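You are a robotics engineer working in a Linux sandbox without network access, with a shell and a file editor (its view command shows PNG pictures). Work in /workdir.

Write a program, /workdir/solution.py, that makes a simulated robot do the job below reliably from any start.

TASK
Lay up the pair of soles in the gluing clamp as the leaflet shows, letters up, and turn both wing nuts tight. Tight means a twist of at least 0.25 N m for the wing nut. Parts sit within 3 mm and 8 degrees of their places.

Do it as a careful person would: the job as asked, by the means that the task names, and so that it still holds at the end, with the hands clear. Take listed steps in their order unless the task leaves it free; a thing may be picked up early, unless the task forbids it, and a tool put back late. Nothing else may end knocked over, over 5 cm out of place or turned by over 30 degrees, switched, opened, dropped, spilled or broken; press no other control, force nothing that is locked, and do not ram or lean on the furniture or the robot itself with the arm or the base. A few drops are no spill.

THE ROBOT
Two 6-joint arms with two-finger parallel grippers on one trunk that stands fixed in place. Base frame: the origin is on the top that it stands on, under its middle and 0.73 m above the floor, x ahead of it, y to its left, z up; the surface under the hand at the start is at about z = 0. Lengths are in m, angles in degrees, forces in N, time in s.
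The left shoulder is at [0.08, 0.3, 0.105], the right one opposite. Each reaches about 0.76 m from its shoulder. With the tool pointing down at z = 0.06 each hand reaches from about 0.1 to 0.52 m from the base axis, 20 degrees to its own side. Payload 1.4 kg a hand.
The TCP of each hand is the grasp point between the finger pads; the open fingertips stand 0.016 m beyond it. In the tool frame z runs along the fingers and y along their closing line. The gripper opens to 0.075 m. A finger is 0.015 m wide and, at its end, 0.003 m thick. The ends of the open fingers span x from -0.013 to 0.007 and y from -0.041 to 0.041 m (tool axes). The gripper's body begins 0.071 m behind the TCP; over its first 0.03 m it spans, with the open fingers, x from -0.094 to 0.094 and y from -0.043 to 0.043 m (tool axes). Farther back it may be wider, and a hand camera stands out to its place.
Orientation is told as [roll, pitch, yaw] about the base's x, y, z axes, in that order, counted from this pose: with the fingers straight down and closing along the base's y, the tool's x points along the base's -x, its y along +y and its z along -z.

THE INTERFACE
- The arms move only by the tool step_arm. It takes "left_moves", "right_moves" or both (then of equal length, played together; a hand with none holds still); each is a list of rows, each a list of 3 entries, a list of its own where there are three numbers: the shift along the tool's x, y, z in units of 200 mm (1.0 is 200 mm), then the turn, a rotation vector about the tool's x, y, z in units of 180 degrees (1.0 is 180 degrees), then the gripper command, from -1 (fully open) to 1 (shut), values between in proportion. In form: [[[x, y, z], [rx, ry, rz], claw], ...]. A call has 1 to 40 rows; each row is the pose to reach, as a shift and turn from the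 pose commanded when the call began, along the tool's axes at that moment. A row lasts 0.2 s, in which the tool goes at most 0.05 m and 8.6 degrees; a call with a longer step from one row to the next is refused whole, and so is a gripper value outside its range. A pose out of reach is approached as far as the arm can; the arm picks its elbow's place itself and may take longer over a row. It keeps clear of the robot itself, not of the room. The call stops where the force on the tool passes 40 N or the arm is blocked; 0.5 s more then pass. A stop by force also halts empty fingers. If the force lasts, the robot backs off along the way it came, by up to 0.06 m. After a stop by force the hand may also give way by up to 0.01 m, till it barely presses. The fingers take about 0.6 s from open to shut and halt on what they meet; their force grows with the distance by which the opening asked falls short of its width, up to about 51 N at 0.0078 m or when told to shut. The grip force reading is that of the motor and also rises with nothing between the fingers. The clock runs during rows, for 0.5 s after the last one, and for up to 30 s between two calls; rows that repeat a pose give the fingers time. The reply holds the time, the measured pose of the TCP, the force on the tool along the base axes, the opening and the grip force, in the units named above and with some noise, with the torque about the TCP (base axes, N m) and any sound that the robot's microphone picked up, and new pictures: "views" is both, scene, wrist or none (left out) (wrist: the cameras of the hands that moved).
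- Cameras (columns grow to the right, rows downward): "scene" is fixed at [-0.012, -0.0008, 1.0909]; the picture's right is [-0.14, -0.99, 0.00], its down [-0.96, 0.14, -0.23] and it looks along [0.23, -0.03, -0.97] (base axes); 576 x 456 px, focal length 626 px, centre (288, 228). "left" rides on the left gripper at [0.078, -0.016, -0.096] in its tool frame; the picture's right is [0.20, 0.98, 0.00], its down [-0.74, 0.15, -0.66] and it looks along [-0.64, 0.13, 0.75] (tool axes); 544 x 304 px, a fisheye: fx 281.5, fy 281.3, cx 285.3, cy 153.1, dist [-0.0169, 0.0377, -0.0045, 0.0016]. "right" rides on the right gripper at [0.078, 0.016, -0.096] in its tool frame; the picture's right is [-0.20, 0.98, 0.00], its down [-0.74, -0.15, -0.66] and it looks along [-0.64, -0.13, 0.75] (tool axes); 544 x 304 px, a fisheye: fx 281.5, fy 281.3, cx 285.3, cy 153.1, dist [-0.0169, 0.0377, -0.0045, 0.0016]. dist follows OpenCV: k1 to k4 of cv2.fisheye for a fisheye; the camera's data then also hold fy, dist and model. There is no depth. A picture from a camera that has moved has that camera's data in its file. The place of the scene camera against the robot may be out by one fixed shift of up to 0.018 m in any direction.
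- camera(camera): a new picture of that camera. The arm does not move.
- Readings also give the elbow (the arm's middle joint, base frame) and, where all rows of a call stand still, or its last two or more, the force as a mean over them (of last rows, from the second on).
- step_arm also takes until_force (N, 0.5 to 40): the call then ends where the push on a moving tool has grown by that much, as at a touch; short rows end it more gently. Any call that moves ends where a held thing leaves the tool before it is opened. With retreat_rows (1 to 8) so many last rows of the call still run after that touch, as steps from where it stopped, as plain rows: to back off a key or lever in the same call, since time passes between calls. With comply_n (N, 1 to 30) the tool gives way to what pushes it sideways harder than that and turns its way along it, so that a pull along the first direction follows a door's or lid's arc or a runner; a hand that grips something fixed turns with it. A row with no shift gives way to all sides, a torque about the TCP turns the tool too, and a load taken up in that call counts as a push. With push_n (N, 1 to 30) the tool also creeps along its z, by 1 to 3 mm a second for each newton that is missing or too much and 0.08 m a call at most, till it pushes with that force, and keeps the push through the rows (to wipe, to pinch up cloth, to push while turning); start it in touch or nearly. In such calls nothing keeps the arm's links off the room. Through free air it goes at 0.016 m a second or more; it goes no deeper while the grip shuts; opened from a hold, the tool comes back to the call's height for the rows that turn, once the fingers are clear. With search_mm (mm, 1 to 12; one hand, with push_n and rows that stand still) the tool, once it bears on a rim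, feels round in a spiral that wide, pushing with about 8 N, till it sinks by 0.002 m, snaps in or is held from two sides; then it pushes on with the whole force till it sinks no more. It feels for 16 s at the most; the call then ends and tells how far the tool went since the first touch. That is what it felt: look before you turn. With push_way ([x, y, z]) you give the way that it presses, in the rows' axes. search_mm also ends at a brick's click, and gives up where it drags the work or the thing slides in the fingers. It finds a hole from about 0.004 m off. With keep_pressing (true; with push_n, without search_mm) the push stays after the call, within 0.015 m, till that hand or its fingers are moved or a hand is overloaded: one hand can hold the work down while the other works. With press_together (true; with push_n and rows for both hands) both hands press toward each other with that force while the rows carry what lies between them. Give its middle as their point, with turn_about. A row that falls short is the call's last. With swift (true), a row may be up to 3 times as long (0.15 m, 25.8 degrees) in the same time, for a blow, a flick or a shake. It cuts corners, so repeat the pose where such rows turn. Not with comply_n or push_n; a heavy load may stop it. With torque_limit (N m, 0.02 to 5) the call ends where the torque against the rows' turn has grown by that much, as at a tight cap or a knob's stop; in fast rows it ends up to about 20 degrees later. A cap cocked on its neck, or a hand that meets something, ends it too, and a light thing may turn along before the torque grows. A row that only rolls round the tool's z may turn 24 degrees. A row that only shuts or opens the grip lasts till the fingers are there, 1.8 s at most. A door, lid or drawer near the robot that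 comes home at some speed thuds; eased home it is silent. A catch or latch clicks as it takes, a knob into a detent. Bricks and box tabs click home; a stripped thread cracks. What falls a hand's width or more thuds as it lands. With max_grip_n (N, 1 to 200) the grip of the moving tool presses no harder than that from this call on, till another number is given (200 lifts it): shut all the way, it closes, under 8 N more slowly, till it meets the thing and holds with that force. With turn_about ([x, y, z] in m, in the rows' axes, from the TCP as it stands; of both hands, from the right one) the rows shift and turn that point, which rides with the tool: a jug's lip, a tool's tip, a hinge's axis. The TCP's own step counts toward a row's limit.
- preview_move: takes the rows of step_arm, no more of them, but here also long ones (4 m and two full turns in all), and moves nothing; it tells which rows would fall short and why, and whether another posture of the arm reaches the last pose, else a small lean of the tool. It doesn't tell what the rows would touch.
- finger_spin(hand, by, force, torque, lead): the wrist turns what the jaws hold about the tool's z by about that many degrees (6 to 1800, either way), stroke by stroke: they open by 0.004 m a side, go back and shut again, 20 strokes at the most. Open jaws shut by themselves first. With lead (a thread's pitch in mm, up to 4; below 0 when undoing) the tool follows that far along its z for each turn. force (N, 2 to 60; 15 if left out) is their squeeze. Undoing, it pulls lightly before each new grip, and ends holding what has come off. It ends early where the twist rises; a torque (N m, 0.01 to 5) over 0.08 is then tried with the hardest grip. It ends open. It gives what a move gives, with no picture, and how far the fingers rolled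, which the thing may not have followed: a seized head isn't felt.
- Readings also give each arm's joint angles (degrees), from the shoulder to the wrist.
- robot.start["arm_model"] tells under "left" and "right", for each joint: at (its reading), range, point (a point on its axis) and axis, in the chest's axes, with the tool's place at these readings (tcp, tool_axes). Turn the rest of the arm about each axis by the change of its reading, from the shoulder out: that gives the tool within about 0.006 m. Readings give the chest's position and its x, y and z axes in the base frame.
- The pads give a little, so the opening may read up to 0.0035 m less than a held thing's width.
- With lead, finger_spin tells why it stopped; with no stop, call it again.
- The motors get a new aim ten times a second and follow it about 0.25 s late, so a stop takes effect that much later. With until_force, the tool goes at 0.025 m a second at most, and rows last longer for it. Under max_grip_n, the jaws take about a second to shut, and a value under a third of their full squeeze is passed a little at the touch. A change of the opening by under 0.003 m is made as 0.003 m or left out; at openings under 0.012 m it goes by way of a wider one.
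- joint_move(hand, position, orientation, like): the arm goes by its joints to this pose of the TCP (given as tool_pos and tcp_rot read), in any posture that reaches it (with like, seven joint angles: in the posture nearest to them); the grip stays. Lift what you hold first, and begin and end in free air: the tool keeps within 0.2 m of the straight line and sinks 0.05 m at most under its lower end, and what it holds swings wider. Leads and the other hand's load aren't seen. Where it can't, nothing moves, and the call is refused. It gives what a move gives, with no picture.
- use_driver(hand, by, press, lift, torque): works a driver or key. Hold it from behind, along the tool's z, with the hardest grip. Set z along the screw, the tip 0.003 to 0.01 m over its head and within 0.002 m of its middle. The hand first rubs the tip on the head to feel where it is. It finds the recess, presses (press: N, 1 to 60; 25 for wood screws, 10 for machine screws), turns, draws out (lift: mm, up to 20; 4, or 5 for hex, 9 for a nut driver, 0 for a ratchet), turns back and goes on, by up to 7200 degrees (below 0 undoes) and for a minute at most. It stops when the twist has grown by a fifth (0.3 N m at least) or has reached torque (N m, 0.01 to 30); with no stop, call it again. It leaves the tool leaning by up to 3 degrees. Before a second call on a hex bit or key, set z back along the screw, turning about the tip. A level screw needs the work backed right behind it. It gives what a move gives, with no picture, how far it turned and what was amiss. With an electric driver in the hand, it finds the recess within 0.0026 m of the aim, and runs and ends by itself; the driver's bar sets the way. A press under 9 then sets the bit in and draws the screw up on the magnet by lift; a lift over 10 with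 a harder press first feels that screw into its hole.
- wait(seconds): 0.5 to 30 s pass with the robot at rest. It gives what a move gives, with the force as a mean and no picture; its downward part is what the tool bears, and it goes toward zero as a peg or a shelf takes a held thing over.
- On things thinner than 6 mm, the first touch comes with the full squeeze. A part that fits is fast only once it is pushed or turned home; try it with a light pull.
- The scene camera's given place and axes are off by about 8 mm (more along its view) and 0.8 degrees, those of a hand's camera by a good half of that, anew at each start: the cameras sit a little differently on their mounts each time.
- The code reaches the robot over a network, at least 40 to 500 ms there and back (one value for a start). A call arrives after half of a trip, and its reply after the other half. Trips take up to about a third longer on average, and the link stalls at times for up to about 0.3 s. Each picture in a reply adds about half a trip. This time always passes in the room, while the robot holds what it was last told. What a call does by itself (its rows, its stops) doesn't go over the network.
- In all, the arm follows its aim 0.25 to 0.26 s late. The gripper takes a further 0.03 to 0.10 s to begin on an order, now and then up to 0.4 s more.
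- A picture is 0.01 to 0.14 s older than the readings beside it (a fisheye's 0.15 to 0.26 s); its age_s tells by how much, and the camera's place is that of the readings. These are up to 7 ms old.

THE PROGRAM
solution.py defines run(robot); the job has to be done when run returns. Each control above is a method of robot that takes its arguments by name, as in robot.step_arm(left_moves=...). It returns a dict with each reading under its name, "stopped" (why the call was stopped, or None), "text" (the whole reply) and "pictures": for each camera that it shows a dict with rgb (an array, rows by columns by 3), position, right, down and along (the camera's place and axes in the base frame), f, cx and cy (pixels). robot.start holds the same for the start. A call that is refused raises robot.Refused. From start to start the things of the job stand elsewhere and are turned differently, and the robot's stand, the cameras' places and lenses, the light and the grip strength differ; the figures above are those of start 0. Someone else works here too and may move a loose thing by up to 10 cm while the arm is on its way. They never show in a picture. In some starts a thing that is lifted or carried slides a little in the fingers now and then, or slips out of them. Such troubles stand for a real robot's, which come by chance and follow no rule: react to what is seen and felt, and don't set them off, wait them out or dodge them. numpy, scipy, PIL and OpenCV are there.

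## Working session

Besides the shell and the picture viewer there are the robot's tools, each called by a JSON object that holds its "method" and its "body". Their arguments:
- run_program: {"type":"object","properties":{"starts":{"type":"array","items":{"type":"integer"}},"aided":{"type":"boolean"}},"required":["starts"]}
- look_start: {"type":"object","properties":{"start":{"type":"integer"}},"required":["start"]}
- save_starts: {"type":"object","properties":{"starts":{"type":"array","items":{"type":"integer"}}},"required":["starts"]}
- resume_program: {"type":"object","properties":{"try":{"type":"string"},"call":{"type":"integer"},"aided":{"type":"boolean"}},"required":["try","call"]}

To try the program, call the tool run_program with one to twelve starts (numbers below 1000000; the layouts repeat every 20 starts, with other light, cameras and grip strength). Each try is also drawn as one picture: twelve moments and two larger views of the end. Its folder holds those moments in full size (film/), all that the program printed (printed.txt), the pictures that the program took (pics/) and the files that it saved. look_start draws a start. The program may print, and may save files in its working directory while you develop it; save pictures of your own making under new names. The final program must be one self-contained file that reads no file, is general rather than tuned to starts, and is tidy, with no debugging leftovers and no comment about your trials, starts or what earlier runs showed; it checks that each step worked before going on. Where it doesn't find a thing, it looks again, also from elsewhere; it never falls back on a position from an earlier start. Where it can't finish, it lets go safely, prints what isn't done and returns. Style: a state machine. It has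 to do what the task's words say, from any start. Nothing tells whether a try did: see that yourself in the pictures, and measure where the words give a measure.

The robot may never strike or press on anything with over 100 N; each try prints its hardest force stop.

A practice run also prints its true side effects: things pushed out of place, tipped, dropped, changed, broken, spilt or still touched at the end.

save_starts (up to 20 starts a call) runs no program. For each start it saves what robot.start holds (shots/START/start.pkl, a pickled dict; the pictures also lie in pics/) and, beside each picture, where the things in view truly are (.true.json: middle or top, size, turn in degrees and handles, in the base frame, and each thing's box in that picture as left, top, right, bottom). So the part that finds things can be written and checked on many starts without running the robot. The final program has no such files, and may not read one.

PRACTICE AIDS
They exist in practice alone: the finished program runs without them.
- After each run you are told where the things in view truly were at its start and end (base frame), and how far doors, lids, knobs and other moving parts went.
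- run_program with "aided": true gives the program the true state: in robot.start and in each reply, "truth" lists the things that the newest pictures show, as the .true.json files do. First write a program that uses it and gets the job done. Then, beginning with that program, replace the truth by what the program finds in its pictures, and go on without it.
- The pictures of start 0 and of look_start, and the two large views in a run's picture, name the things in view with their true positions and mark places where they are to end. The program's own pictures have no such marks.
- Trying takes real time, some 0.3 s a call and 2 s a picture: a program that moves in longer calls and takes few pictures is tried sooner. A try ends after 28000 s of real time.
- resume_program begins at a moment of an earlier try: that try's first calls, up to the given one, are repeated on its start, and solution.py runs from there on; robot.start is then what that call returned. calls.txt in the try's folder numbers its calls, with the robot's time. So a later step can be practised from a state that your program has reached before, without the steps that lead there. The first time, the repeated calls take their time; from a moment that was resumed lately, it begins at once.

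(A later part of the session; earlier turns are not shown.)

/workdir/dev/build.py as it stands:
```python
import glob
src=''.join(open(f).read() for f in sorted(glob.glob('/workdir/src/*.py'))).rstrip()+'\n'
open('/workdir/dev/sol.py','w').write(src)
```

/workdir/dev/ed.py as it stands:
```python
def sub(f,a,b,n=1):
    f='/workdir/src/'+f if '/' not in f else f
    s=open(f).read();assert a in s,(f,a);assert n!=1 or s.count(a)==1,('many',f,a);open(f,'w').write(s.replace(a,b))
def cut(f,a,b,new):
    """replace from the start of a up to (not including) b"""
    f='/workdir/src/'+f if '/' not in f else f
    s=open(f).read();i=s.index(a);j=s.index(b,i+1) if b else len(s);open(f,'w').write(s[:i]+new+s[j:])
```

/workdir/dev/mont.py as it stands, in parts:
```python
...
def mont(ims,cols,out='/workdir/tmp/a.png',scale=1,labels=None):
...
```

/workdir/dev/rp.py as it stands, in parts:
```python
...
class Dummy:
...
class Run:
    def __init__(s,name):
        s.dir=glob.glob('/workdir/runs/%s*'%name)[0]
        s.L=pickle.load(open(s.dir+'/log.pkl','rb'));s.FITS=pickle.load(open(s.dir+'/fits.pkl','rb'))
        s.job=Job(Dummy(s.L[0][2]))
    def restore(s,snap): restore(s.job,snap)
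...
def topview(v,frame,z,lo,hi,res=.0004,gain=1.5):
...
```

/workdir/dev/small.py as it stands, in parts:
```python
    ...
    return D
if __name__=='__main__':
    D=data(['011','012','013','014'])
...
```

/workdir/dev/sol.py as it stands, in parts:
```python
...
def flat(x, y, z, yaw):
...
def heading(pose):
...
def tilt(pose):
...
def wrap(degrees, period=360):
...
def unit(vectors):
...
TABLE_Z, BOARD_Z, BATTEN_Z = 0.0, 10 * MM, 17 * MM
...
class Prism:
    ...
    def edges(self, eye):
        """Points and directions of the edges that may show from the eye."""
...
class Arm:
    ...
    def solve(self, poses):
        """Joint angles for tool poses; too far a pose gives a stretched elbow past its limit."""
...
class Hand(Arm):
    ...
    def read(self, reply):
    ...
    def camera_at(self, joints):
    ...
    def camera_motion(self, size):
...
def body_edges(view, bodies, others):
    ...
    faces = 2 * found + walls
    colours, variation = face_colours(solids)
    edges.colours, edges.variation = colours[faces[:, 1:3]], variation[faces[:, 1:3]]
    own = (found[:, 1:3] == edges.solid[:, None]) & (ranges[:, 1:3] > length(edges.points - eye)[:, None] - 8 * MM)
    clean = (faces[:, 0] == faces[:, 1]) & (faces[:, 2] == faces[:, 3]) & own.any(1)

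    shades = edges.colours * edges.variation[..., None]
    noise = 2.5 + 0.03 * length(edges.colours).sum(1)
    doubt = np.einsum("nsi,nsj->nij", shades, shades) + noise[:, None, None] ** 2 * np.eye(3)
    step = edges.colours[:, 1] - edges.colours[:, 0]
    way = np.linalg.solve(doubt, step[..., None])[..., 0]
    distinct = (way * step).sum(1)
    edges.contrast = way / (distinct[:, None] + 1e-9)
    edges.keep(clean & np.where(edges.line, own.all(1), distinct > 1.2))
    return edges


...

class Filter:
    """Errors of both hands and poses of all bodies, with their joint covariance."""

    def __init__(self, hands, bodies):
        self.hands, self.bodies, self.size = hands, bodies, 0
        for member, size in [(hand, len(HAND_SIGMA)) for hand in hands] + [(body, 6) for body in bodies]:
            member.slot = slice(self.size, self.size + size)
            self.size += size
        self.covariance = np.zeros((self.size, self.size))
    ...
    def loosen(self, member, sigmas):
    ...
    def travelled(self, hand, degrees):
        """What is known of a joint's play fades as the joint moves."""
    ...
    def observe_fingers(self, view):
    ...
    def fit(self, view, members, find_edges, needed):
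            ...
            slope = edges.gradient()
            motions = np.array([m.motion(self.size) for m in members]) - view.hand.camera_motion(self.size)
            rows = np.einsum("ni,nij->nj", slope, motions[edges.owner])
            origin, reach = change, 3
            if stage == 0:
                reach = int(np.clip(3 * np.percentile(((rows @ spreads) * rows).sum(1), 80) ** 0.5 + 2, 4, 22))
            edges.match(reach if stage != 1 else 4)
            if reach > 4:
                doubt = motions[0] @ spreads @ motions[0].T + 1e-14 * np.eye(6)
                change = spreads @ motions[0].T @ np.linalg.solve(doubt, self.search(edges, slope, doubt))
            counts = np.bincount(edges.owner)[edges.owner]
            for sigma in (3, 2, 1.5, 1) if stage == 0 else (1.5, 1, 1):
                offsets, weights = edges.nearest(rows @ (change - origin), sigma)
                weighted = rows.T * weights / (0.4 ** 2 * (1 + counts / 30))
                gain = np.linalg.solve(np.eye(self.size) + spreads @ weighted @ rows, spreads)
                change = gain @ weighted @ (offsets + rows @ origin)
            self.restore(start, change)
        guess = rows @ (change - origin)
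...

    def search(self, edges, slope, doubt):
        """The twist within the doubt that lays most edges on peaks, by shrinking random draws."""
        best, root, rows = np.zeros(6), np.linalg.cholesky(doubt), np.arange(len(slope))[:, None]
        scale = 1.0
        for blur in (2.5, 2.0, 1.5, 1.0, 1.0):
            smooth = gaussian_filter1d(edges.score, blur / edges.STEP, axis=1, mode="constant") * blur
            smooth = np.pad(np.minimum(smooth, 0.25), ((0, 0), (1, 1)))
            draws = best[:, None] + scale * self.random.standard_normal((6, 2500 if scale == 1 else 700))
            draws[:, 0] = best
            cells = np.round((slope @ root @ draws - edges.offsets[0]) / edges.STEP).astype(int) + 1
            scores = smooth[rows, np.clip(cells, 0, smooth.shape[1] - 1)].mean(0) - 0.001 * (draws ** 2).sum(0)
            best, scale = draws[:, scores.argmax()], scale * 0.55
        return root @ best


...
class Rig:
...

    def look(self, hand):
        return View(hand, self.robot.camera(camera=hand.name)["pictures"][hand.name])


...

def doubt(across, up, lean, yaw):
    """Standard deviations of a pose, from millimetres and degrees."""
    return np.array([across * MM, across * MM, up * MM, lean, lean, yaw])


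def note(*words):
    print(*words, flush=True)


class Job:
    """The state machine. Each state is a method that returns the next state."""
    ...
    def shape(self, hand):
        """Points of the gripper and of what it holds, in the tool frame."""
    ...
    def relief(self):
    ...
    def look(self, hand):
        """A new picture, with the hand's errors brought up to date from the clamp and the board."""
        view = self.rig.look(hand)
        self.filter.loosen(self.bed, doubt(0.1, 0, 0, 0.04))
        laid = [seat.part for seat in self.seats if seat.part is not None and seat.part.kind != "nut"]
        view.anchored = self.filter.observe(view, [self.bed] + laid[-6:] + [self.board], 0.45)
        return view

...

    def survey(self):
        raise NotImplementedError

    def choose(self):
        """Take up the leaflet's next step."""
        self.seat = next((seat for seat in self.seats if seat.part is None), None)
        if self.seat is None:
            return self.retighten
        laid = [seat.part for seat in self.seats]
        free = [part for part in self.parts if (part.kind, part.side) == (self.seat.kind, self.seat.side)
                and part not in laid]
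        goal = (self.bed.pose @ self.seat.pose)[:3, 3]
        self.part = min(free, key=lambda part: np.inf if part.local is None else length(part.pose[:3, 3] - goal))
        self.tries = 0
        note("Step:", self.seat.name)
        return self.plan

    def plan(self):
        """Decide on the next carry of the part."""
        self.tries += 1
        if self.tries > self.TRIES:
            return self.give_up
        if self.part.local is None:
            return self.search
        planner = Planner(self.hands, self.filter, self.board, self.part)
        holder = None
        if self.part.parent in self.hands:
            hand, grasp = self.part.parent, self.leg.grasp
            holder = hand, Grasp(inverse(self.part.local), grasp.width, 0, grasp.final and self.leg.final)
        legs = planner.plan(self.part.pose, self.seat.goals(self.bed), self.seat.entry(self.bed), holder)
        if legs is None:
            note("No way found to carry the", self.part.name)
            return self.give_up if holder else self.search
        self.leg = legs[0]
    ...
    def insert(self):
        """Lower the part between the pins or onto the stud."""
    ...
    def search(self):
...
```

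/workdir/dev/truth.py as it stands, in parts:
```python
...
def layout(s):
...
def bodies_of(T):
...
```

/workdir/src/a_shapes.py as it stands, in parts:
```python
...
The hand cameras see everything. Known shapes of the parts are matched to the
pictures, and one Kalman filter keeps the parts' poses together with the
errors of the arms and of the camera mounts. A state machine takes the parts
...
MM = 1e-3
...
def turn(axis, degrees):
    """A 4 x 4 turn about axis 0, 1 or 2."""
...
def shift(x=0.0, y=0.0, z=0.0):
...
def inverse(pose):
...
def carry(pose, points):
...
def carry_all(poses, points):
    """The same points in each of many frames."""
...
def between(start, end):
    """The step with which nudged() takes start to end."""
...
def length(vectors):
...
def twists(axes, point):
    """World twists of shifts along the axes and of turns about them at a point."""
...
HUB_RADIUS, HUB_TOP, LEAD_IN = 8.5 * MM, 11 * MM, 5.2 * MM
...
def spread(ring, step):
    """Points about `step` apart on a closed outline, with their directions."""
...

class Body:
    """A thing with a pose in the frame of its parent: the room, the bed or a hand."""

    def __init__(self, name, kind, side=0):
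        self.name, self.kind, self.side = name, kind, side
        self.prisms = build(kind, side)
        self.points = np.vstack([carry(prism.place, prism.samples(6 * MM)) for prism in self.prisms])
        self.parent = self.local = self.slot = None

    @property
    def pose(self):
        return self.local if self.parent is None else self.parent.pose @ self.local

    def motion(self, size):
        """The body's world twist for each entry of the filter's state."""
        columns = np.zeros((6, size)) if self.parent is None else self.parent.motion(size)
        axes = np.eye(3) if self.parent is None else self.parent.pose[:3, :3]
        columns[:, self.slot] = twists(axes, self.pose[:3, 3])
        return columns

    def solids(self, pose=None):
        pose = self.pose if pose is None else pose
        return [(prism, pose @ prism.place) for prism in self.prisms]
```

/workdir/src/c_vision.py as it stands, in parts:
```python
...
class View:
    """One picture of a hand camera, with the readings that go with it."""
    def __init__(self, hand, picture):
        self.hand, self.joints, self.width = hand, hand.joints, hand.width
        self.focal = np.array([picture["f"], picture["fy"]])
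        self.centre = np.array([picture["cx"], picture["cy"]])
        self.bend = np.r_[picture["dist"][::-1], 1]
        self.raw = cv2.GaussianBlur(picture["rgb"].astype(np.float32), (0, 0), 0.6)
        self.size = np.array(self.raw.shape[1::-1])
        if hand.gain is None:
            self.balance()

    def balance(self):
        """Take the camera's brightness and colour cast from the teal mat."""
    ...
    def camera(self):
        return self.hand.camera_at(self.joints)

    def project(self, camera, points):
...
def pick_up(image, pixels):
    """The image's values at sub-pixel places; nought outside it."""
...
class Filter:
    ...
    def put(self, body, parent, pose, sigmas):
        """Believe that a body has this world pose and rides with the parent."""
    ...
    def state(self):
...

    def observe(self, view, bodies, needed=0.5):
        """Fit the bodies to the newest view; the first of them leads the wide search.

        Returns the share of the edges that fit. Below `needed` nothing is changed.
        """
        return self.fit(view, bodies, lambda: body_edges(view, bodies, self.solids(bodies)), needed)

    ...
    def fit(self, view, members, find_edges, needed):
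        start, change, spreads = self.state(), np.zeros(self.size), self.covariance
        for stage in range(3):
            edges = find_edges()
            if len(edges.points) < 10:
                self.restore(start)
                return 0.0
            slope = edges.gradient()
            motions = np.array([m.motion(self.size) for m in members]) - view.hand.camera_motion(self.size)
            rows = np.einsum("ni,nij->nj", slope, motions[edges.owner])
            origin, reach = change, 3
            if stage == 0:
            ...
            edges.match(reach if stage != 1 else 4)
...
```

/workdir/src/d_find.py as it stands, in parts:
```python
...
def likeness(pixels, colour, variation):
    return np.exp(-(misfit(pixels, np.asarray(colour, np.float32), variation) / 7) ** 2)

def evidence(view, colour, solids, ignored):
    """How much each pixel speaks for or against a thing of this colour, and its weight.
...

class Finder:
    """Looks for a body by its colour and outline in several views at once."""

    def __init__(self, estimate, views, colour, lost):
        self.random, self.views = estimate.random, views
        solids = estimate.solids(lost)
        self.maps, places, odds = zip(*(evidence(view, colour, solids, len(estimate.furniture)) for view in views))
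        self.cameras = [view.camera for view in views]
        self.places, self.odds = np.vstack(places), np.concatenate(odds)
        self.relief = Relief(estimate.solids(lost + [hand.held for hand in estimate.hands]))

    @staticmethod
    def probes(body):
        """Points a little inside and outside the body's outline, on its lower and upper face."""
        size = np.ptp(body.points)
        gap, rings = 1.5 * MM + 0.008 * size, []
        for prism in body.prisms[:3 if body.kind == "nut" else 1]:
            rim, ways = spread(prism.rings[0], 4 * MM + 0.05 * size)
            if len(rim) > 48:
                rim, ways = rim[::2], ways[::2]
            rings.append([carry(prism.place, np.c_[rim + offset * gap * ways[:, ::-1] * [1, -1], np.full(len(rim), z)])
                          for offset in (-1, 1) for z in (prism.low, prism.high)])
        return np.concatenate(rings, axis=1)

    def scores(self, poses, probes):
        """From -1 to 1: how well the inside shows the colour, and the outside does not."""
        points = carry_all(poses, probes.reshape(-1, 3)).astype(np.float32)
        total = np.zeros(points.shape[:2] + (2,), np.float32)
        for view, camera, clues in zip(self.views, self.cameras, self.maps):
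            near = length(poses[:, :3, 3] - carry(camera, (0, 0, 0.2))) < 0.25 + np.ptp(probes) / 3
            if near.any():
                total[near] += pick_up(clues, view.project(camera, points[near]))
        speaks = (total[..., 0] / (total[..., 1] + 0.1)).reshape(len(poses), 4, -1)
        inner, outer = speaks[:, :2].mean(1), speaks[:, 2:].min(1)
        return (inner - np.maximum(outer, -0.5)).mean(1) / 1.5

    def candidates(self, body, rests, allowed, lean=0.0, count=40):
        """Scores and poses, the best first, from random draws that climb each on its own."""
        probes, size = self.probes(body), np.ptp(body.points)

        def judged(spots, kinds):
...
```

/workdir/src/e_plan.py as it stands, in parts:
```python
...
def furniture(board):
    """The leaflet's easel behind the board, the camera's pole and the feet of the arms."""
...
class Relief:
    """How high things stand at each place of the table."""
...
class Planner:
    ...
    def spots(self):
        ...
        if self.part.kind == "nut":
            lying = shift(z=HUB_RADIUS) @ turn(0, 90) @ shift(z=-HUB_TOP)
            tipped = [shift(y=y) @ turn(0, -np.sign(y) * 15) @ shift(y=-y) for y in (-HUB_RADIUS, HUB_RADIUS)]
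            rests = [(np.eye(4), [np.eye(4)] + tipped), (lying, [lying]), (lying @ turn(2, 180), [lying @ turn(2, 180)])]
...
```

```bash
cd /workdir; cat > tmp/e.py <<'EOF'
import sys; sys.path.insert(0,'/workdir/dev')
from ed import *
cut('d_find.py','class Finder:',None,'''class Finder:
    """Looks for a body by its colour and outline in several views at once."""

    ZONE = np.array([(0.05, -0.72), (0.6, 0.72)])

    def __init__(self, estimate, views, colour, lost):
        self.random, self.views = estimate.random, views
        solids = estimate.solids(lost)
        self.maps, places, odds = zip(*(evidence(view, colour, solids, len(estimate.furniture)) for view in views))
        self.cameras = [view.camera for view in views]
        self.places = np.vstack(places)[:, :2]
        self.odds = np.concatenate(odds) * ((self.places > self.ZONE[0]) & (self.places < self.ZONE[1])).all(1)
        self.relief = Relief(estimate.solids(lost + [hand.held for hand in estimate.hands]))

    @staticmethod
    def probes(body):
        """Points inside and outside the body's outline, on its lower and its upper face."""
        size = np.ptp(body.points)
        gap, rings = 1.5 * MM + 0.008 * size, []
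        for prism in body.prisms[:3 if body.kind == "nut" else 1]:
            rim, ways = spread(prism.rings[0], 4 * MM + 0.05 * size)
            rim, ways = (values[::1 + len(rim) // 60] for values in (rim, ways))
            far, out = np.arange(len(rim))[:, None] % 3 == 0, gap * ways[:, ::-1] * [1, -1]
            inner = np.where(far, 0.3 * rim.mean(0) + 0.7 * rim, rim - out)
            rings.append([carry(prism.place, np.c_[ring, np.full(len(rim), z)])
                          for ring in (inner, rim + out + 2 * far * out) for z in (prism.low, prism.high)])
        return np.concatenate(rings, axis=1)

    def scores(self, poses, probes):
        """Up to 1: how well the inside shows the colour, and the outside does not."""
        points = carry_all(poses, probes.reshape(-1, 3)).astype(np.float32)
        total = np.zeros(points.shape[:2] + (2,), np.float32)
        for view, camera, clues in zip(self.views, self.cameras, self.maps):
            near = length(poses[:, :2, 3] - carry(camera, (0, 0, 0.2))[:2]) < 0.2 + np.ptp(probes) / 2
            if near.any():
                total[near] += pick_up(clues, view.project(np.float32(camera), points[near]))
        speaks = (total[..., 0] / (total[..., 1] + 0.1)).reshape(len(poses), 4, -1)
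        return (speaks[:, :2].mean(1) - speaks[:, 2:].min(1)).mean(1) / 2

    def candidates(self, body, lean=0.0, swing=180):
        """Distinct pairs of score and pose, the best first, from random draws that climb."""
        probes, size, rests = self.probes(body), np.ptp(body.points), np.array(resting(body.kind))
        draws, climbers, children = 2500, 24, 24

        def judged(spots, rest):
            poses = np.tile(np.eye(4), (len(spots), 1, 1))
            poses[:, :3, :3] = Rotation.from_euler("zxy", spots[:, 2:], degrees=True).as_matrix()
            poses[:, :2, 3] = spots[:, :2]
            poses = poses @ rests[rest]
            poses[:, 2, 3] -= self.relief.gap(poses, body.points, 0)
            return self.scores(poses, probes), poses

        if self.odds.sum() == 0:
            return []
        rest, yaws = self.random.integers(len(rests), size=draws), self.random.uniform(-swing, swing, draws)
        spots = np.c_[self.random.choice(self.places, draws, p=self.odds / self.odds.sum()), yaws,
                      self.random.normal(0, lean, (draws, 2))]
        offsets = 0.7 * self.random.choice(body.points, draws)
        spots[:, :2] -= Rotation.from_euler("z", yaws, degrees=True).apply(offsets)[:, :2]
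        best = np.argsort(-judged(spots, rest)[0])[:climbers]
        spots, rest = spots[best], rest[best]
        for scale in 0.72 ** np.arange(9):
            steps = self.random.normal(0, scale, (climbers, children, 5)) * (np.arange(children) > 0)[:, None]
            tried = (spots[:, None] + steps * [*[3 * MM + 0.04 * size] * 2, 10 if size > 0.1 else 30, lean, lean])
            scores, poses = judged(tried.reshape(-1, 5), rest.repeat(children))
            best = scores.reshape(climbers, -1).argmax(1) + children * np.arange(climbers)
            spots = tried.reshape(-1, 5)[best]
        found = []
        for index in best[np.argsort(-scores[best])]:
            if all(apart(body, poses[index], pose) for _, pose in found):
                found.append((scores[index], poses[index]))
        return found


def apart(body, first, second):
    """Whether a body takes up clearly different room in two poses."""
    ours, theirs = carry(first, body.points[::3]), carry(second, body.points)
    return length(ours[:, None] - theirs).min(1).max() > 5 * MM


''')
sub('a_shapes.py','class Body:','''def resting(kind):
    """The ways in which a thing may lie on a level surface."""
    lying = shift(z=HUB_RADIUS) @ turn(0, 90) @ shift(z=-HUB_TOP)
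    return [np.eye(4), lying] if kind == "nut" else [np.eye(4)]


class Body:''')
sub('e_plan.py','''            lying = shift(z=HUB_RADIUS) @ turn(0, 90) @ shift(z=-HUB_TOP)
''','''            lying = resting("nut")[1]
''')
sub('c_vision.py','''        if hand.gain is None:
            self.balance()
''','''        self.anchor = self.local = self.edges = None
        if hand.gain is None:
            self.balance()
''')
sub('c_vision.py','''        return self.hand.camera_at(self.joints)
''','''        return self.hand.camera_at(self.joints) if self.anchor is None else self.anchor.pose @ self.local

    def motion(self, size):
        return self.hand.camera_motion(size) if self.anchor is None else self.anchor.motion(size)

    def fix(self, anchor):
        """Tie the camera's present pose to a body, for use after the hand has moved on."""
        self.anchor, self.local = anchor, inverse(anchor.pose) @ self.camera
''')
sub('c_vision.py','view.hand.camera_motion(self.size)','view.motion(self.size)')
sub('c_vision.py','''    def observe(self, view''','''    def suggest(self, view, body, pose):
        """Shift the estimates, each as far as it is in doubt, so that the view shows the body at this pose."""
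        motion = body.motion(self.size) - view.motion(self.size)
        twist = twists(np.eye(3), body.pose[:3, 3])
        doubt = motion @ self.covariance @ motion.T + twist @ np.diag(np.square([2 * MM] * 3 + [3, 3, 1])) @ twist.T
        step = twist @ between(body.pose, pose)
        self.restore(self.state(), self.covariance @ motion.T @ np.linalg.solve(doubt, step))

    def observe(self, view''')
EOF
python3 tmp/e.py; python3 dev/build.py; cat > dev/tfind.py <<'EOF'
from rp import *
import time
def load(name):
    d=glob.glob('/workdir/runs/%s*'%name)[0];L=pickle.load(open(d+'/log.pkl','rb'));job=Job(Dummy(L[0][2]))
    views=[View(h,L[0][2]['pictures'][h.name]) for h in job.hands]
    for n,k,o in L[1:]:
        if n=='camera': h=job.hands[k['camera']=='right'];views.append(View(h,o['pictures'][h.name]))
        else:
            for h in job.hands: h.read(o)
    return job,views,bodies_of(layout(int(d.split('start')[1])%20))
RUNS=['021_start%d'%s for s in (20,21,29,35,38,39)]
if __name__=='__main__':
  for name in RUNS:
    job,views,B=load(name);F=job.filter;t=time.time();tr={b.kind:p for b,p in B}
    print(name,[h.gain for h in job.hands])
    c=Finder(F,views,'mat',[]).candidates(job.board,swing=25)
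    print(' board',fmt(tr['board']),*['%.2f %s'%(s,fmt(p)) for s,p in c[:2]],'%.1fs'%(time.time()-t))
    F.put(job.board,None,c[0][1],doubt(15,.2,.05,2));F.furniture=furniture(job.board)
    for h in job.hands:
        t=time.time();c=Finder(F,[v for v in views if v.hand is h],'steel',[]).candidates(job.bed)
        print(' bed',fmt(tr['bed']),*['%.2f %s'%(s,fmt(p)) for s,p in c[:2]],'%.1fs'%(time.time()-t))
EOF
cd dev; python3 tfind.py
```

```text
021_start20 [array([0.964, 0.939, 0.923], dtype=float32), array([0.771, 0.777, 0.765], dtype=float32)]
 board (293.0 -66.0 0.0 | yaw 0.0 tilt 0.0) 0.35 (259.3 -67.3 0.0 | yaw 0.9 tilt 0.0) 0.35 (243.5 -70.1 0.0 | yaw 2.6 tilt 0.0) 3.5s
 bed (188.0 -64.0 10.0 | yaw 6.0 tilt 0.0) 0.53 (185.5 -58.9 10.0 | yaw -85.1 tilt 0.0) 0.53 (185.9 -57.7 10.0 | yaw 95.2 tilt 0.0) 1.7s
 bed (188.0 -64.0 10.0 | yaw 6.0 tilt 0.0) 0.55 (186.9 -66.1 10.0 | yaw -175.4 tilt 0.0) 0.55 (187.2 -66.7 10.0 | yaw -85.3 tilt 0.0) 1.8s
021_start21 [array([1.068, 0.927, 0.849], dtype=float32), array([0.934, 0.95 , 0.971], dtype=float32)]
 board (343.0 -116.0 0.0 | yaw 0.0 tilt 0.0) 0.40 (336.9 -99.8 0.0 | yaw -1.9 tilt 0.0) 0.39 (340.4 -99.9 0.0 | yaw -2.3 tilt 0.0) 3.3s
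 bed (293.0 -116.0 10.0 | yaw 0.0 tilt 0.0) 0.51 (297.6 -96.9 10.0 | yaw 94.0 tilt 0.0) 0.50 (296.9 -97.2 10.0 | yaw 3.9 tilt 0.0) 1.9s
 bed (293.0 -116.0 10.0 | yaw 0.0 tilt 0.0) 0.48 (290.1 -126.2 10.0 | yaw -91.1 tilt 0.0) 0.46 (289.3 -123.1 10.0 | yaw 87.0 tilt 0.0) 2.0s
021_start29 [array([1.041, 0.924, 0.823], dtype=float32), array([1.049, 0.999, 0.951], dtype=float32)]
 board (343.0 -116.0 0.0 | yaw 0.0 tilt 0.0) 0.54 (350.6 -120.5 0.0 | yaw -1.8 tilt 0.0) 0.54 (347.4 -120.7 0.0 | yaw -1.2 tilt 0.0) 2.8s
 bed (254.0 -82.0 10.0 | yaw 92.0 tilt 0.0) 0.46 (250.0 -103.4 10.0 | yaw 89.3 tilt 0.0) 0.46 (251.2 -103.9 10.0 | yaw -2.6 tilt 0.0) 1.9s
 bed (254.0 -82.0 10.0 | yaw 92.0 tilt 0.0) 0.55 (253.7 -65.4 10.0 | yaw -85.2 tilt 0.0) 0.54 (253.9 -64.5 10.0 | yaw -175.8 tilt 0.0) 1.9s
021_start35 [array([1.281, 1.195, 1.217], dtype=float32), array([1.264, 1.205, 1.238], dtype=float32)]
 board (343.0 -116.0 0.0 | yaw 0.0 tilt 0.0) 0.47 (326.1 -112.8 0.0 | yaw 0.6 tilt 0.0) 0.46 (330.5 -113.9 0.0 | yaw 0.0 tilt 0.0) 3.5s
 bed (214.0 -108.0 10.0 | yaw -92.0 tilt 0.0) 0.46 (213.4 -100.1 10.0 | yaw 90.6 tilt 0.0) 0.46 (213.0 -101.2 10.0 | yaw 0.8 tilt 0.0) 1.9s
 bed (214.0 -108.0 10.0 | yaw -92.0 tilt 0.0) 0.43 (220.7 -125.7 10.0 | yaw -93.2 tilt 0.0) 0.43 (220.6 -125.9 10.0 | yaw 87.1 tilt 0.0) 2.2s
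021_start38 [array([1.263, 1.191, 1.211], dtype=float32), array([1.004, 0.988, 1.013], dtype=float32)]
 board (343.0 -116.0 0.0 | yaw 0.0 tilt 0.0) 0.44 (349.6 -114.6 0.0 | yaw -1.0 tilt 0.0) 0.41 (348.7 -121.8 0.0 | yaw -1.0 tilt 0.0) 3.2s
 bed (293.0 -116.0 10.0 | yaw 0.0 tilt 0.0) 0.30 (281.9 -133.1 10.0 | yaw 3.2 tilt 0.0) 0.29 (285.1 -134.7 10.0 | yaw 4.8 tilt 0.0) 2.5s
 bed (293.0 -116.0 10.0 | yaw 0.0 tilt 0.0) 0.58 (291.5 -115.4 10.0 | yaw -0.2 tilt 0.0) 0.57 (290.9 -114.3 10.0 | yaw -91.3 tilt 0.0) 2.1s
021_start39 [array([1.219, 1.231, 1.24 ], dtype=float32), array([1.288, 1.235, 1.213], dtype=float32)]
 board (343.0 -116.0 0.0 | yaw 0.0 tilt 0.0) 0.44 (345.5 -115.3 0.0 | yaw -0.9 tilt 0.0) 0.42 (361.1 -116.6 0.0 | yaw 1.1 tilt 0.0) 3.3s
 bed (209.0 -102.0 10.0 | yaw -6.0 tilt 0.0) 0.41 (217.5 -116.0 10.0 | yaw 176.5 tilt 0.0) 0.41 (215.2 -114.4 10.0 | yaw -6.4 tilt 0.0) 1.8s
 bed (209.0 -102.0 10.0 | yaw -6.0 tilt 0.0) 0.40 (222.7 -114.6 10.0 | yaw -5.1 tilt 0.0) 0.39 (223.4 -113.2 10.0 | yaw 175.8 tilt 0.0) 2.2s
```

```bash
cd /workdir; cat > tmp/e.py <<'EOF'
import sys; sys.path.insert(0,'/workdir/dev')
from ed import *
sub('d_find.py','''        self.random, self.views = estimate.random, views
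        solids = estimate.solids(lost)
''','''        self.filter, self.random, self.views = estimate, estimate.random, views
        solids = estimate.solids()
''')
sub('d_find.py','def __init__(self, estimate, views, colour, lost):','def __init__(self, estimate, views, colour):')
sub('d_find.py','estimate.solids(lost + [hand.held for hand in estimate.hands]))','''estimate.solids([hand.held for hand in estimate.hands]))

    def middle(self):
        """The pose of the smallest oblong round all that has the colour, or None."""
        places = self.places[self.odds > 0.004]
        if len(places) < 500:
            return None
        turns = [turn(2, yaw) for yaw in np.arange(-30, 30, 0.5)]
        boxes = np.array([np.percentile(places @ pose[:2, :2], (0.1, 99.9), axis=0) for pose in turns])
        best = np.ptp(boxes, axis=1).prod(1).argmin()
        return turns[best] @ shift(*boxes[best].mean(0))

    def ranked(self, body, pose):
        """The views that show the body at this pose, the best first."""
        points = carry(pose, body.points)
        shown = np.array([pick_up(clues, view.project(camera, points))[:, 1].mean()
                          for view, camera, clues in zip(self.views, self.cameras, self.maps)])
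        return [self.views[index] for index in np.argsort(-shown) if shown[index] > 0.2 * shown.max()]''')
sub('d_find.py','lean=0.0, swing=180','lean=0.0')
sub('d_find.py','uniform(-swing, swing, draws)','uniform(0, 360, draws)')
sub('d_find.py','''

def apart(''','''
    def support(self, body, parent, pose, lean):
        """Put the body at a pose and fit it to the best views; returns the share of edges that fit."""
        fits = []
        self.filter.put(body, parent, pose, doubt(2.5, 0.3 + lean, 0.2 + lean, 3 if np.ptp(body.points) > 0.1 else 10))
        for view in self.ranked(body, pose)[:3]:
            self.filter.loosen(body, doubt(1.5, 0.2, 0.1, 0.5))
            view.edges = None
            self.filter.observe(view, [body], 0.35)
            fits += [] if view.edges is None else list(view.edges.fits)
        return sum(fits) / (len(fits) + 5)

    def settle(self, bodies, parent, lean=0.0):
        """Place the one of these bodies that the views support best. Returns it, or None."""
        start, best = self.filter.state(), (0.0, None, None)
        found = [(score, body, pose) for body in {body.side: body for body in bodies}.values()
                 for score, pose in self.candidates(body, lean)[:4]]
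        for score, body, pose in found:
            if score > max(0.1, 0.6 * max(score for score, _, _ in found)):
                share = self.support(body, parent, pose, lean or 5 * (tilt(pose) > 30))
                self.trace.append((round(float(score), 2), round(share, 2), body, body.pose))
                if share > 0.45 and share + score > best[0]:
                    best = share + score, body, self.filter.state()
                self.filter.restore(start)
        if best[1] is not None:
            self.filter.restore(best[2])
        return best[1]


def apart(''')
sub('d_find.py','''    ZONE = ''','''    trace = []
    ZONE = ''')
cut('c_vision.py','    def suggest(','    def observe(self, view','''    def suggest(self, view, body, pose):
        """Take in a rough sighting: the view seems to show the body at this pose."""
        twist = twists(np.eye(3), pose[:3, 3])
        rows = np.linalg.solve(twist, body.motion(self.size) - view.motion(self.size))
        sight = np.r_[unit(pose[:3, 3] - view.camera[:3, 3]) * 20 * MM, 0, 0, 0]
        noise = np.diag(doubt(4, 4, 6, 2) ** 2) + np.outer(sight, sight)
        gain = np.linalg.solve(rows @ self.covariance @ rows.T + noise, rows @ self.covariance).T
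        self.restore(self.state(), gain @ between(body.pose, pose))
        self.covariance -= gain @ rows @ self.covariance

''')
sub('c_vision.py','''                doubt = motions[0] @ spreads @ motions[0].T + 1e-14 * np.eye(6)
                change = spreads @ motions[0].T @ np.linalg.solve(doubt, self.search(edges, slope, doubt))''','''                lead = motions[0] @ spreads @ motions[0].T + 1e-14 * np.eye(6)
                change = spreads @ motions[0].T @ np.linalg.solve(lead, self.search(edges, slope, lead))''')
sub('c_vision.py','''    def search(self, edges, slope, doubt):
        """The twist within the doubt that''','''    def search(self, edges, slope, covariance):
        """The likely twist that''')
sub('c_vision.py','np.linalg.cholesky(doubt)','np.linalg.cholesky(covariance)')
sub('c_vision.py','''    doubt = np.einsum("nsi''','''    scatter = np.einsum("nsi''')
sub('c_vision.py','np.linalg.solve(doubt, step[..., None])','np.linalg.solve(scatter, step[..., None])')
cut('g_job.py','def doubt(','def note','')
sub('c_vision.py','class Filter:','''def doubt(across, up, lean, yaw):
    """Standard deviations of a pose, from millimetres and degrees."""
    return np.array([across * MM, across * MM, up * MM, lean, lean, yaw])


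class Filter:''')
sub('f_rig.py','''    def look(''','''    def recall(self, hand, joints):
        """Reckon with other readings of a hand, to work through an earlier view."""
        self.filter.travelled(hand, joints - hand.joints)
        hand.joints = joints

    def look(''')
sub('g_job.py','''        view = self.rig.look(hand)
        self.filter.loosen(self.bed''','''        return self.anchor(self.rig.look(hand))

    def anchor(self, view):
        self.filter.loosen(self.bed''')
sub('g_job.py','''    def survey(self):
        raise NotImplementedError
''','''    def survey(self):
        raise NotImplementedError

    def orient(self, views):
        """Find the board and the clamp in views of both hands, and learn the arms' errors from them."""
        rough = Finder(self.filter, views, "mat").middle()
        if rough is None:
            return False
        self.filter.put(self.board, None, rough, doubt(20, 0.2, 0.05, 3))
        self.filter.furniture = furniture(self.board)
        finder = Finder(self.filter, views, "steel")
        found = finder.candidates(self.bed)[:1]
        ranked = finder.ranked(self.bed, found[0][1]) if found else []
        sightings = [(view, pose) for hand in self.hands for view in [view for view in ranked if view.hand is hand][:1]
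                     for _, pose in Finder(self.filter, [view], "steel").candidates(self.bed)[:1]]
        start, results = self.filter.state(), []
        for quarter in range(4 * (len(sightings) == 2)):
            self.filter.restore(start)
            self.filter.put(self.bed, None, found[0][1] @ turn(2, 90 * quarter), doubt(30, 0.2, 0.05, 5))
            shares = []
            for view, pose in sightings:
                self.rig.recall(view.hand, view.joints)
                self.filter.suggest(view, self.bed, pose @ turn(2, 90 * round(heading(inverse(pose) @ self.bed.pose) / 90)))
                shares.append(self.filter.observe(view, [self.bed], 0.3))
            results.append((min(shares) + sum(shares), self.filter.state()))
            note("quarter", quarter, *shares)
        merit, state = max(results, key=lambda result: result[0], default=(0, start))
        self.filter.restore(state)
        if merit < 1.6:
            return False
        self.filter.put(self.board, None, Finder(self.filter, views, "mat", ).middle(), doubt(6, 0.2, 0.05, 1))
        return True
''')
sub('g_job.py','''        self.filter.put(self.board, None, Finder(self.filter, views, "mat", ).middle(), doubt(6, 0.2, 0.05, 1))
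''','''        self.board.local = None
        self.filter.put(self.board, None, Finder(self.filter, views, "mat").middle(), doubt(6, 0.2, 0.05, 1))
''')
EOF
python3 tmp/e.py; python3 dev/build.py; cat > dev/tfind2.py <<'EOF'
from tfind import *
import sol
sol.note=lambda *a:print('  ',*[('%.2f'%x if isinstance(x,float) else x) for x in a],end=';')
for name in RUNS:
    job,views,B=load(name);F=job.filter;t=time.time();tr={b.kind:p for b,p in B}
    ok=job.orient(views);print()
    rel=lambda:fmt(inverse(inverse(tr['bed'])@tr['board'])@inverse(job.bed.pose)@job.board.pose)
    print(name,ok,'bed',fmt(inverse(tr['bed'])@job.bed.pose),'board err',rel(),'%.0fs'%(time.time()-t))
    if not ok: continue
    qs=[]
    for v in sorted(views,key=lambda v:length((carry(v.camera,(0,0,.25))-job.bed.pose[:3,3])[:2])):
        job.rig.recall(v.hand,v.joints);job.anchor(v);f=F.observe_fingers(v);v.fix(job.board);qs.append('%s%d:%.2f/%.1f'%(v.hand.name[0],views.index(v),v.anchored,f))
    print('  ',*qs);print('   board err',rel(),fmt(job.board.pose))
    F.furniture=furniture(job.board)
    pickle.dump((job,views,B),open('/workdir/tmp/%s.pkl'%name,'wb'))
EOF
cd dev; python3 tfind2.py
```

```text
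   quarter 0 0.32 0.44;   quarter 1 0.26 0.46;   quarter 2 0.31 0.93;   quarter 3 0.26 0.55;
021_start20 False bed (4.7 -26.1 0.0 | yaw -2.4 tilt 0.0) board err (-5.9 29.6 -0.0 | yaw 2.9 tilt 0.0) 6s
   quarter 0 0.46 0.47;   quarter 1 0.95 0.91;   quarter 2 0.43 0.48;   quarter 3 0.51 0.42;
021_start21 True bed (3.2 -3.3 -0.0 | yaw -0.2 tilt 0.0) board err (8.0 8.3 0.0 | yaw 0.7 tilt 0.0) 8s
   r12:0.50/0.8 l7:0.76/0.9 r13:0.63/0.9 l6:0.74/0.9 r15:0.58/0.9 r11:0.53/0.8 l5:0.47/0.8 r14:0.15/0.9 r1:0.57/0.8 l8:0.73/1.0 r10:0.31/0.7 r9:0.88/0.9 l4:0.31/0.9 l0:0.22/0.9 l3:0.14/0.9 l2:0.08/1.0
   board err (5.0 1.9 -0.2 | yaw 0.1 tilt 0.1) (357.4 -121.8 -0.1 | yaw -1.2 tilt 0.0)
   quarter 0 0.98 0.90;   quarter 1 0.53 0.47;   quarter 2 0.48 0.46;   quarter 3 0.53 0.47;
021_start29 True bed (1.1 9.7 7.0 | yaw -0.9 tilt 0.0) board err (6.5 -5.0 -7.0 | yaw 0.4 tilt 0.0) 8s
   l7:0.78/0.9 r13:0.68/0.9 r12:0.54/0.8 l6:0.68/0.8 r14:0.39/0.9 l5:0.64/0.7 r15:0.44/0.9 r11:0.55/0.8 l8:0.84/0.9 r1:0.43/0.8 l4:0.33/1.0 r10:0.22/1.0 l0:0.77/1.0 r9:0.56/1.0 l3:0.21/1.0 l2:0.61/1.0
   board err (3.3 -2.7 -7.0 | yaw 0.0 tilt 0.0) (334.7 -120.2 -0.0 | yaw -0.2 tilt 0.0)
   quarter 0 0.53 0.51;   quarter 1 0.61 0.47;   quarter 2 0.98 0.97;   quarter 3 0.61 0.50;
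021_start35 True bed (-2.3 5.4 0.0 | yaw 0.8 tilt 0.0) board err (2.6 -1.8 -0.0 | yaw -0.3 tilt 0.0) 8s
   l7:0.82/0.9 r12:0.48/0.8 r13:0.63/0.9 l6:0.69/0.9 r11:0.46/0.9 l5:0.53/0.6 r14:0.06/0.9 r15:0.09/0.9 r1:0.16/0.9 l8:0.54/0.9 r10:0.05/0.8 l4:0.26/0.9 r9:0.15/0.9 l0:0.31/1.0 l3:0.14/1.0 l2:0.42/1.0
   board err (-4.1 1.8 -0.3 | yaw 1.9 tilt 0.0) (351.4 -115.2 -0.1 | yaw 1.7 tilt 0.0)
   quarter 0 0.95 0.96;   quarter 1 0.41 0.50;   quarter 2 0.46 0.42;   quarter 3 0.45 0.43;
021_start38 True bed (0.6 -1.1 0.0 | yaw 0.8 tilt 0.0) board err (4.3 1.6 0.0 | yaw -0.3 tilt 0.0) 8s
   l7:0.80/0.9 r12:0.50/0.8 r13:0.62/0.9 l6:0.61/0.9 r15:0.51/0.9 r11:0.51/0.8 r14:0.20/0.9 l5:0.51/0.8 r1:0.47/0.9 l8:0.81/1.0 r10:0.23/0.8 r9:0.53/0.9 l4:0.16/1.0 l0:0.58/1.0 l3:0.22/1.0 l2:0.54/1.0
   board err (4.6 2.2 -0.6 | yaw 0.3 tilt 0.1) (346.5 -111.3 -0.3 | yaw 0.6 tilt 0.1)
   quarter 0 0.91 0.95;   quarter 1 0.51 0.56;   quarter 2 0.56 0.55;   quarter 3 0.53 0.48;
021_start39 True bed (2.9 4.2 -0.0 | yaw 2.9 tilt 0.0) board err (1.8 -5.9 -0.0 | yaw -1.9 tilt 0.0) 8s
   l7:0.77/0.9 r12:0.47/0.9 r13:0.63/0.9 l6:0.64/0.9 r14:0.21/0.8 r11:0.48/0.8 l5:0.61/0.6 r15:0.29/0.9 r1:0.41/0.9 l8:0.75/0.9 r10:0.17/0.8 l4:0.42/0.9 r9:0.63/0.9 l0:0.67/0.9 l3:0.15/0.9 l2:0.59/0.9
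   board err (-5.1 -3.0 -0.2 | yaw -0.4 tilt 0.0) (338.7 -111.9 -0.1 | yaw 1.2 tilt 0.0)
```

```bash
cd /workdir/dev; cat > /workdir/tmp/t.py <<'EOF'
import sys; sys.path.insert(0,'/workdir/dev')
from tfind import *
job,views,B=load(RUNS[0]);F=job.filter
F.put(job.board,None,Finder(F,views,'mat').middle(),doubt(20,.2,.05,3));F.furniture=furniture(job.board);print(fmt(job.board.pose))
f=Finder(F,views,'steel');c=f.candidates(job.bed);print(c[0][0],fmt(c[0][1]));R=f.ranked(job.bed,c[0][1]);print([views.index(v) for v in R])
ims=[]
for v in R[:6]:
    g=Finder(F,[v],'steel');d=g.candidates(job.bed);print(views.index(v),['%.2f %s'%(s,fmt(p)) for s,p in d[:2]])
    im=np.clip(v.image*1.4,0,255).astype(np.uint8);job.bed.local=d[0][1]
    cv2.polylines(im,[np.int32(v.project(v.camera,carry(d[0][1],np.c_[spread(job.bed.prisms[0].rings[0],.01)[0],np.full(len(spread(job.bed.prisms[0].rings[0],.01)[0]),.008)])))],True,(255,0,255));job.bed.local=None
    m=g.maps[0];ims+=[im,np.uint8(np.clip(128+100*m[...,:1]/(m[...,1:]+.05),0,255)).repeat(3,2)]
mont(ims,4,scale=.7)
EOF
python3 /workdir/tmp/t.py
```

```text
(295.5 -66.1 0.0 | yaw 0.5 tilt 0.0)
0.53773975 (186.8 -66.1 10.0 | yaw -175.6 tilt 0.0)
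[13, 7, 12, 6, 5, 14]
13 ['0.42 (188.9 -66.5 10.0 | yaw 5.3 tilt 0.0)', '0.42 (188.4 -67.5 10.0 | yaw -86.0 tilt 0.0)']
7 ['0.37 (188.3 -55.8 10.0 | yaw 94.6 tilt 0.0)', '0.37 (191.8 -107.6 10.0 | yaw -85.7 tilt 0.0)']
12 ['0.38 (183.7 -67.9 10.0 | yaw -85.7 tilt 0.0)', '0.35 (183.5 -67.9 10.0 | yaw 94.6 tilt 0.0)']
6 ['0.42 (180.3 -59.1 10.0 | yaw -86.8 tilt 0.0)', '0.42 (180.9 -58.3 10.0 | yaw 4.1 tilt 0.0)']
5 ['0.31 (171.1 -60.1 10.0 | yaw -175.5 tilt 0.0)', '0.30 (172.7 -61.0 10.0 | yaw 4.7 tilt 0.0)']
14 ['0.24 (183.0 -65.7 10.0 | yaw -86.8 tilt 0.0)', '0.23 (182.6 -65.6 10.0 | yaw 93.0 tilt 0.0)']
```

View /workdir/tmp/a.png

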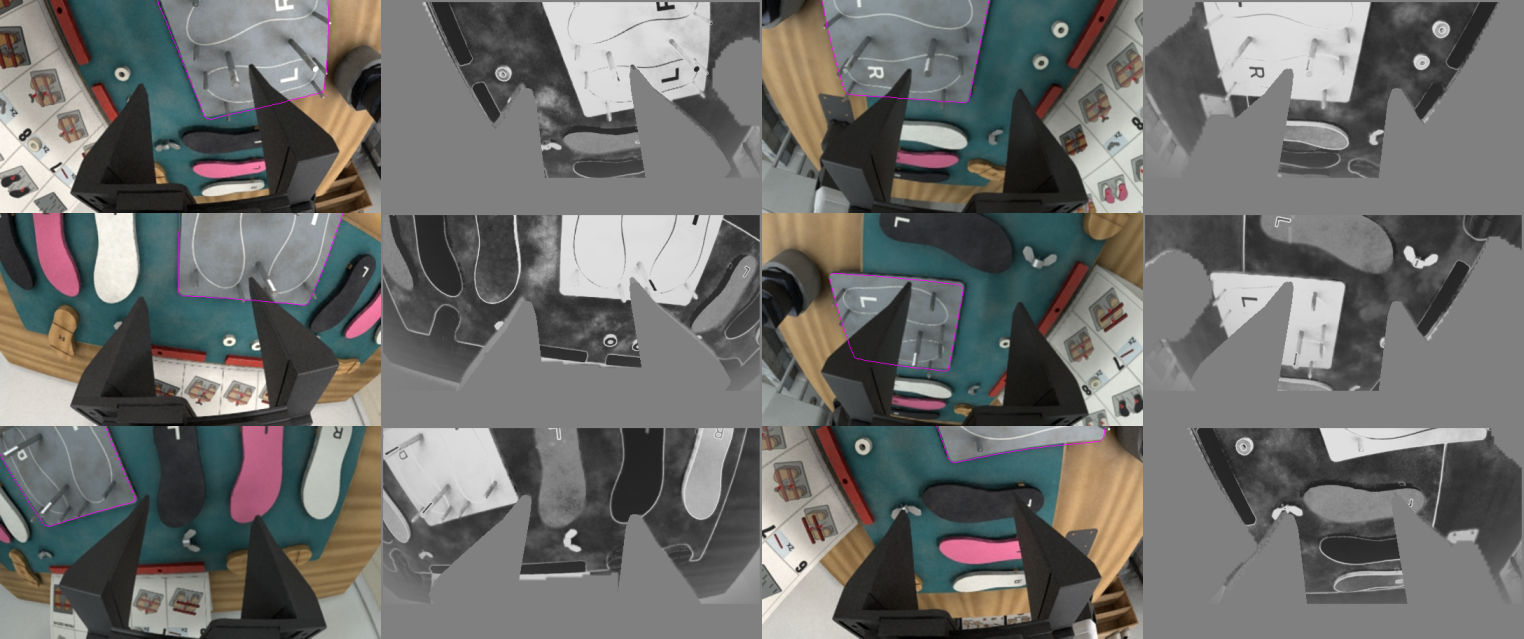

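```bash
cd /workdir; cat > tmp/e.py <<'EOF'
import sys; sys.path.insert(0,'/workdir/dev')
from ed import *
sub('d_find.py','variation) / 7) ** 2)','variation) / 5.5) ** 2)')
cut('g_job.py','    def orient(self, views):','    def choose','''    def orient(self, views):
        """Find the board and the clamp in views of both hands, and learn the arms' errors from them."""
        if not self.find_board(views, 20):
            return False
        finder = Finder(self.filter, views, "steel")
        found = finder.candidates(self.bed)
        if not found:
            return False
        rough = flat(*found[0][1][:2, 3], BOARD_Z, heading(found[0][1]))
        ranked = finder.ranked(self.bed, rough)
        finders = [[Finder(self.filter, [view], "steel") for view in [v for v in ranked if v.hand is hand][:3]]
                   for hand in self.hands]
        self.filter.put(self.bed, None, rough, doubt(30, 0.2, 0.05, 5))
        return self.lock(finders[0], range(4)) and self.lock(finders[1], [0]) and self.find_board(views, 6)

    def find_board(self, views, millimetres):
        self.board.local = None
        pose = Finder(self.filter, views, "mat").middle()
        if pose is not None:
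            self.filter.put(self.board, None, pose, doubt(millimetres, 0.2, 0.05, millimetres / 6))
            self.filter.furniture = furniture(self.board)
        return pose is not None

    def lock(self, finders, quarters):
        """Fit one hand's view to the clamp, whose square plate may be turned by these quarter turns."""
        start, rough = self.filter.state(), self.bed.pose
        for finder in finders:
            view, results = finder.views[0], []
            poses = [pose for _, pose in finder.candidates(self.bed)[:4]] or [rough]
            seen = min(poses, key=lambda pose: length((pose - rough)[:2, 3]))
            for quarter in quarters:
                self.rig.recall(view.hand, view.joints)
                self.bed.local = rough @ turn(2, 90 * quarter)
                yaw = heading(self.bed.pose) + wrap(heading(seen) - heading(rough), 90)
                self.filter.suggest(view, self.bed, flat(*seen[:2, 3], BOARD_Z, yaw))
                results.append((self.filter.observe(view, [self.bed]), self.filter.state()))
                self.filter.restore(start)
            note("lock", *[r[0] for r in results])
            share, state = max(results, key=lambda result: result[0])
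            if share > 0.72:
                self.filter.restore(state)
                return True
        return False

    def find_parts(self, views, lean=0.0):
        """Look in the views for every part whose place is not known, the big ones first."""
        for kind in dict.fromkeys(part.kind for part in self.parts):
            lost = [part for part in self.parts if part.kind == kind and part.local is None]
            while lost:
                part = Finder(self.filter, views, lost[0].prisms[0].colour).settle(lost, self.board, lean)
                lost = [other for other in lost if other is not part and part is not None]

''')
EOF
python3 tmp/e.py; python3 dev/build.py; cat > dev/tfind2.py <<'EOF'
from tfind import *
import sol
sol.note=lambda *a:print('  ',*[('%.2f'%x if isinstance(x,float) else x) for x in a],end=';')
for name in (sys.argv[1:] or RUNS):
    job,views,B=load(name);F=job.filter;t=time.time();tr={b.kind:p for b,p in B}
    full=job.board.prisms;job.board.prisms=full[:1]
    ok=job.orient(views);print()
    rel=lambda:fmt(inverse(inverse(tr['bed'])@tr['board'])@inverse(job.bed.pose)@job.board.pose)
    print(name,ok,'bed',fmt(inverse(tr['bed'])@job.bed.pose),'board err',rel(),'%.0fs'%(time.time()-t))
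    if not ok: continue
    qs=[]
    for v in sorted(views,key=lambda v:length((carry(v.camera,(0,0,.25))-job.bed.pose[:3,3])[:2])):
        job.rig.recall(v.hand,v.joints);job.anchor(v);f=F.observe_fingers(v);v.fix(job.board);qs.append('%s%d:%.2f'%(v.hand.name[0],views.index(v),v.anchored))
    print('  ',*qs);print('   board err',rel(),fmt(job.board.pose))
    F.furniture=furniture(job.board);job.board.prisms=full
    pickle.dump((job,views,B),open('/workdir/tmp/%s.pkl'%name,'wb'))
EOF
cd dev; (python3 tfind2.py 021_start20 021_start21 021_start29 > ../tmp/o1 & python3 tfind2.py 021_start35 021_start38 021_start39 > ../tmp/o2; wait); cat ../tmp/o1 ../tmp/o2
```

```text
   lock 0.50 0.52 0.95 0.44;   lock 0.95;
021_start20 True bed (3.3 -0.5 -0.0 | yaw -2.2 tilt 0.0) board err (1.8 1.1 0.0 | yaw 2.2 tilt 0.0) 8s
   r13:0.96 l7:0.86 l6:0.88 r12:0.87 r14:0.83 l5:0.92 r11:0.83 r15:0.79 l8:0.67 r1:0.89 l4:0.89 r10:0.74 l0:0.65 r9:0.83 l3:0.46 l2:0.46
   board err (-4.3 -0.9 -0.2 | yaw -0.4 tilt 0.1) (293.0 -70.0 -0.2 | yaw -0.5 tilt 0.0)
   lock 0.45 0.95 0.42 0.51;   lock 0.90;
021_start21 True bed (3.2 -3.3 -0.0 | yaw -0.0 tilt 0.0) board err (7.8 7.4 0.0 | yaw 0.5 tilt 0.0) 11s
   r12:0.90 l7:0.87 r13:0.84 l6:0.80 r15:0.55 r11:0.83 l5:0.81 r14:0.54 r1:0.58 l8:0.71 r10:0.86 r9:0.81 l4:0.80 l0:0.12 l3:0.36 l2:0.06
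   board err (4.6 3.4 -0.7 | yaw 0.2 tilt 0.1) (355.9 -122.2 -0.3 | yaw -1.3 tilt 0.1)
   lock 0.47 0.53 0.97 0.53;   lock 0.97;
021_start29 True bed (-5.6 10.3 -0.0 | yaw -0.6 tilt 0.0) board err (1.1 1.2 0.0 | yaw 0.1 tilt 0.0) 8s
   l7:0.91 r13:0.89 r12:0.91 l6:0.85 r14:0.81 r15:0.69 l5:0.91 r11:0.89 l8:0.84 r1:0.85 l4:0.73 r10:0.80 l0:0.95 r9:0.67 l3:0.52 l2:0.57
   board err (-4.6 -4.5 -0.6 | yaw -0.0 tilt 0.1) (329.7 -121.4 -0.3 | yaw 0.0 tilt 0.0)
   lock 0.53 0.61 0.98 0.60;   lock 0.97;
021_start35 True bed (-2.2 5.6 0.0 | yaw 0.9 tilt 0.0) board err (4.1 -1.2 -0.0 | yaw 0.1 tilt 0.0) 9s
   l7:0.91 r12:0.93 r13:0.87 l6:0.83 r11:0.78 l5:0.89 r14:0.42 r15:0.37 r1:0.78 l8:0.71 r10:0.78 l4:0.95 r9:0.57 l0:0.93 l3:0.50 l2:0.53
   board err (-0.0 -2.3 -1.0 | yaw 0.2 tilt 0.1) (354.5 -114.8 -0.5 | yaw 0.9 tilt 0.1)
   lock 0.95 0.42 0.47 0.44;   lock 0.96;
021_start38 True bed (0.0 -0.8 0.0 | yaw 1.0 tilt 0.0) board err (4.0 1.1 0.0 | yaw -0.5 tilt 0.0) 10s
   l7:0.88 r12:0.92 r13:0.83 l6:0.89 r15:0.59 r11:0.80 r14:0.64 l5:0.92 r1:0.59 l8:0.82 r10:0.64 r9:0.55 l4:0.59 l0:0.51 l3:0.50 l2:0.51
   board err (4.6 5.3 -0.5 | yaw 0.3 tilt 0.2) (346.0 -109.6 -0.3 | yaw 0.3 tilt 0.1)
   lock 0.90 0.51 0.56 0.53;   lock 0.95;
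021_start39 True bed (2.9 4.2 -0.0 | yaw 2.8 tilt 0.0) board err (1.7 -5.8 -0.0 | yaw -1.8 tilt 0.0) 7s
   l7:0.86 r12:0.93 r13:0.85 l6:0.89 r14:0.66 r11:0.90 l5:0.92 r15:0.94 r1:0.75 l8:0.85 r10:0.61 l4:0.86 r9:0.71 l0:0.70 l3:0.47 l2:0.54
   board err (-4.9 -2.6 -0.3 | yaw -0.3 tilt 0.1) (338.6 -112.7 -0.2 | yaw 0.7 tilt 0.0)
```

```bash
cd /workdir/dev; cat > /workdir/tmp/t.py <<'EOF'
import sys; sys.path.insert(0,'/workdir/dev')
from tfind import *
ims=[]
for name in ('021_start35','021_start39'):
    job,views,B=pickle.load(open('/workdir/tmp/%s.pkl'%name,'rb'));tr={b.kind:p for b,p in B}
    frame=job.bed.pose@inverse(tr['bed'])@tr['board']
    for i,lo,hi in ((6,(-.19,.1),(-.13,.2)),(13,(-.19,-.17),(-.13,-.09)),(7,(.13,-.05),(.19,.05)),(15,(.13,-.05),(.19,.05)),(4,(-.05,.40),(.01,.48)),(10,(-.05,-.48),(.01,-.40))):
        ims.append(topview(views[i],frame,.010,lo,hi,res=.0003))
mont(ims,6)
EOF
python3 /workdir/tmp/t.py
```

```text
(no output)
```

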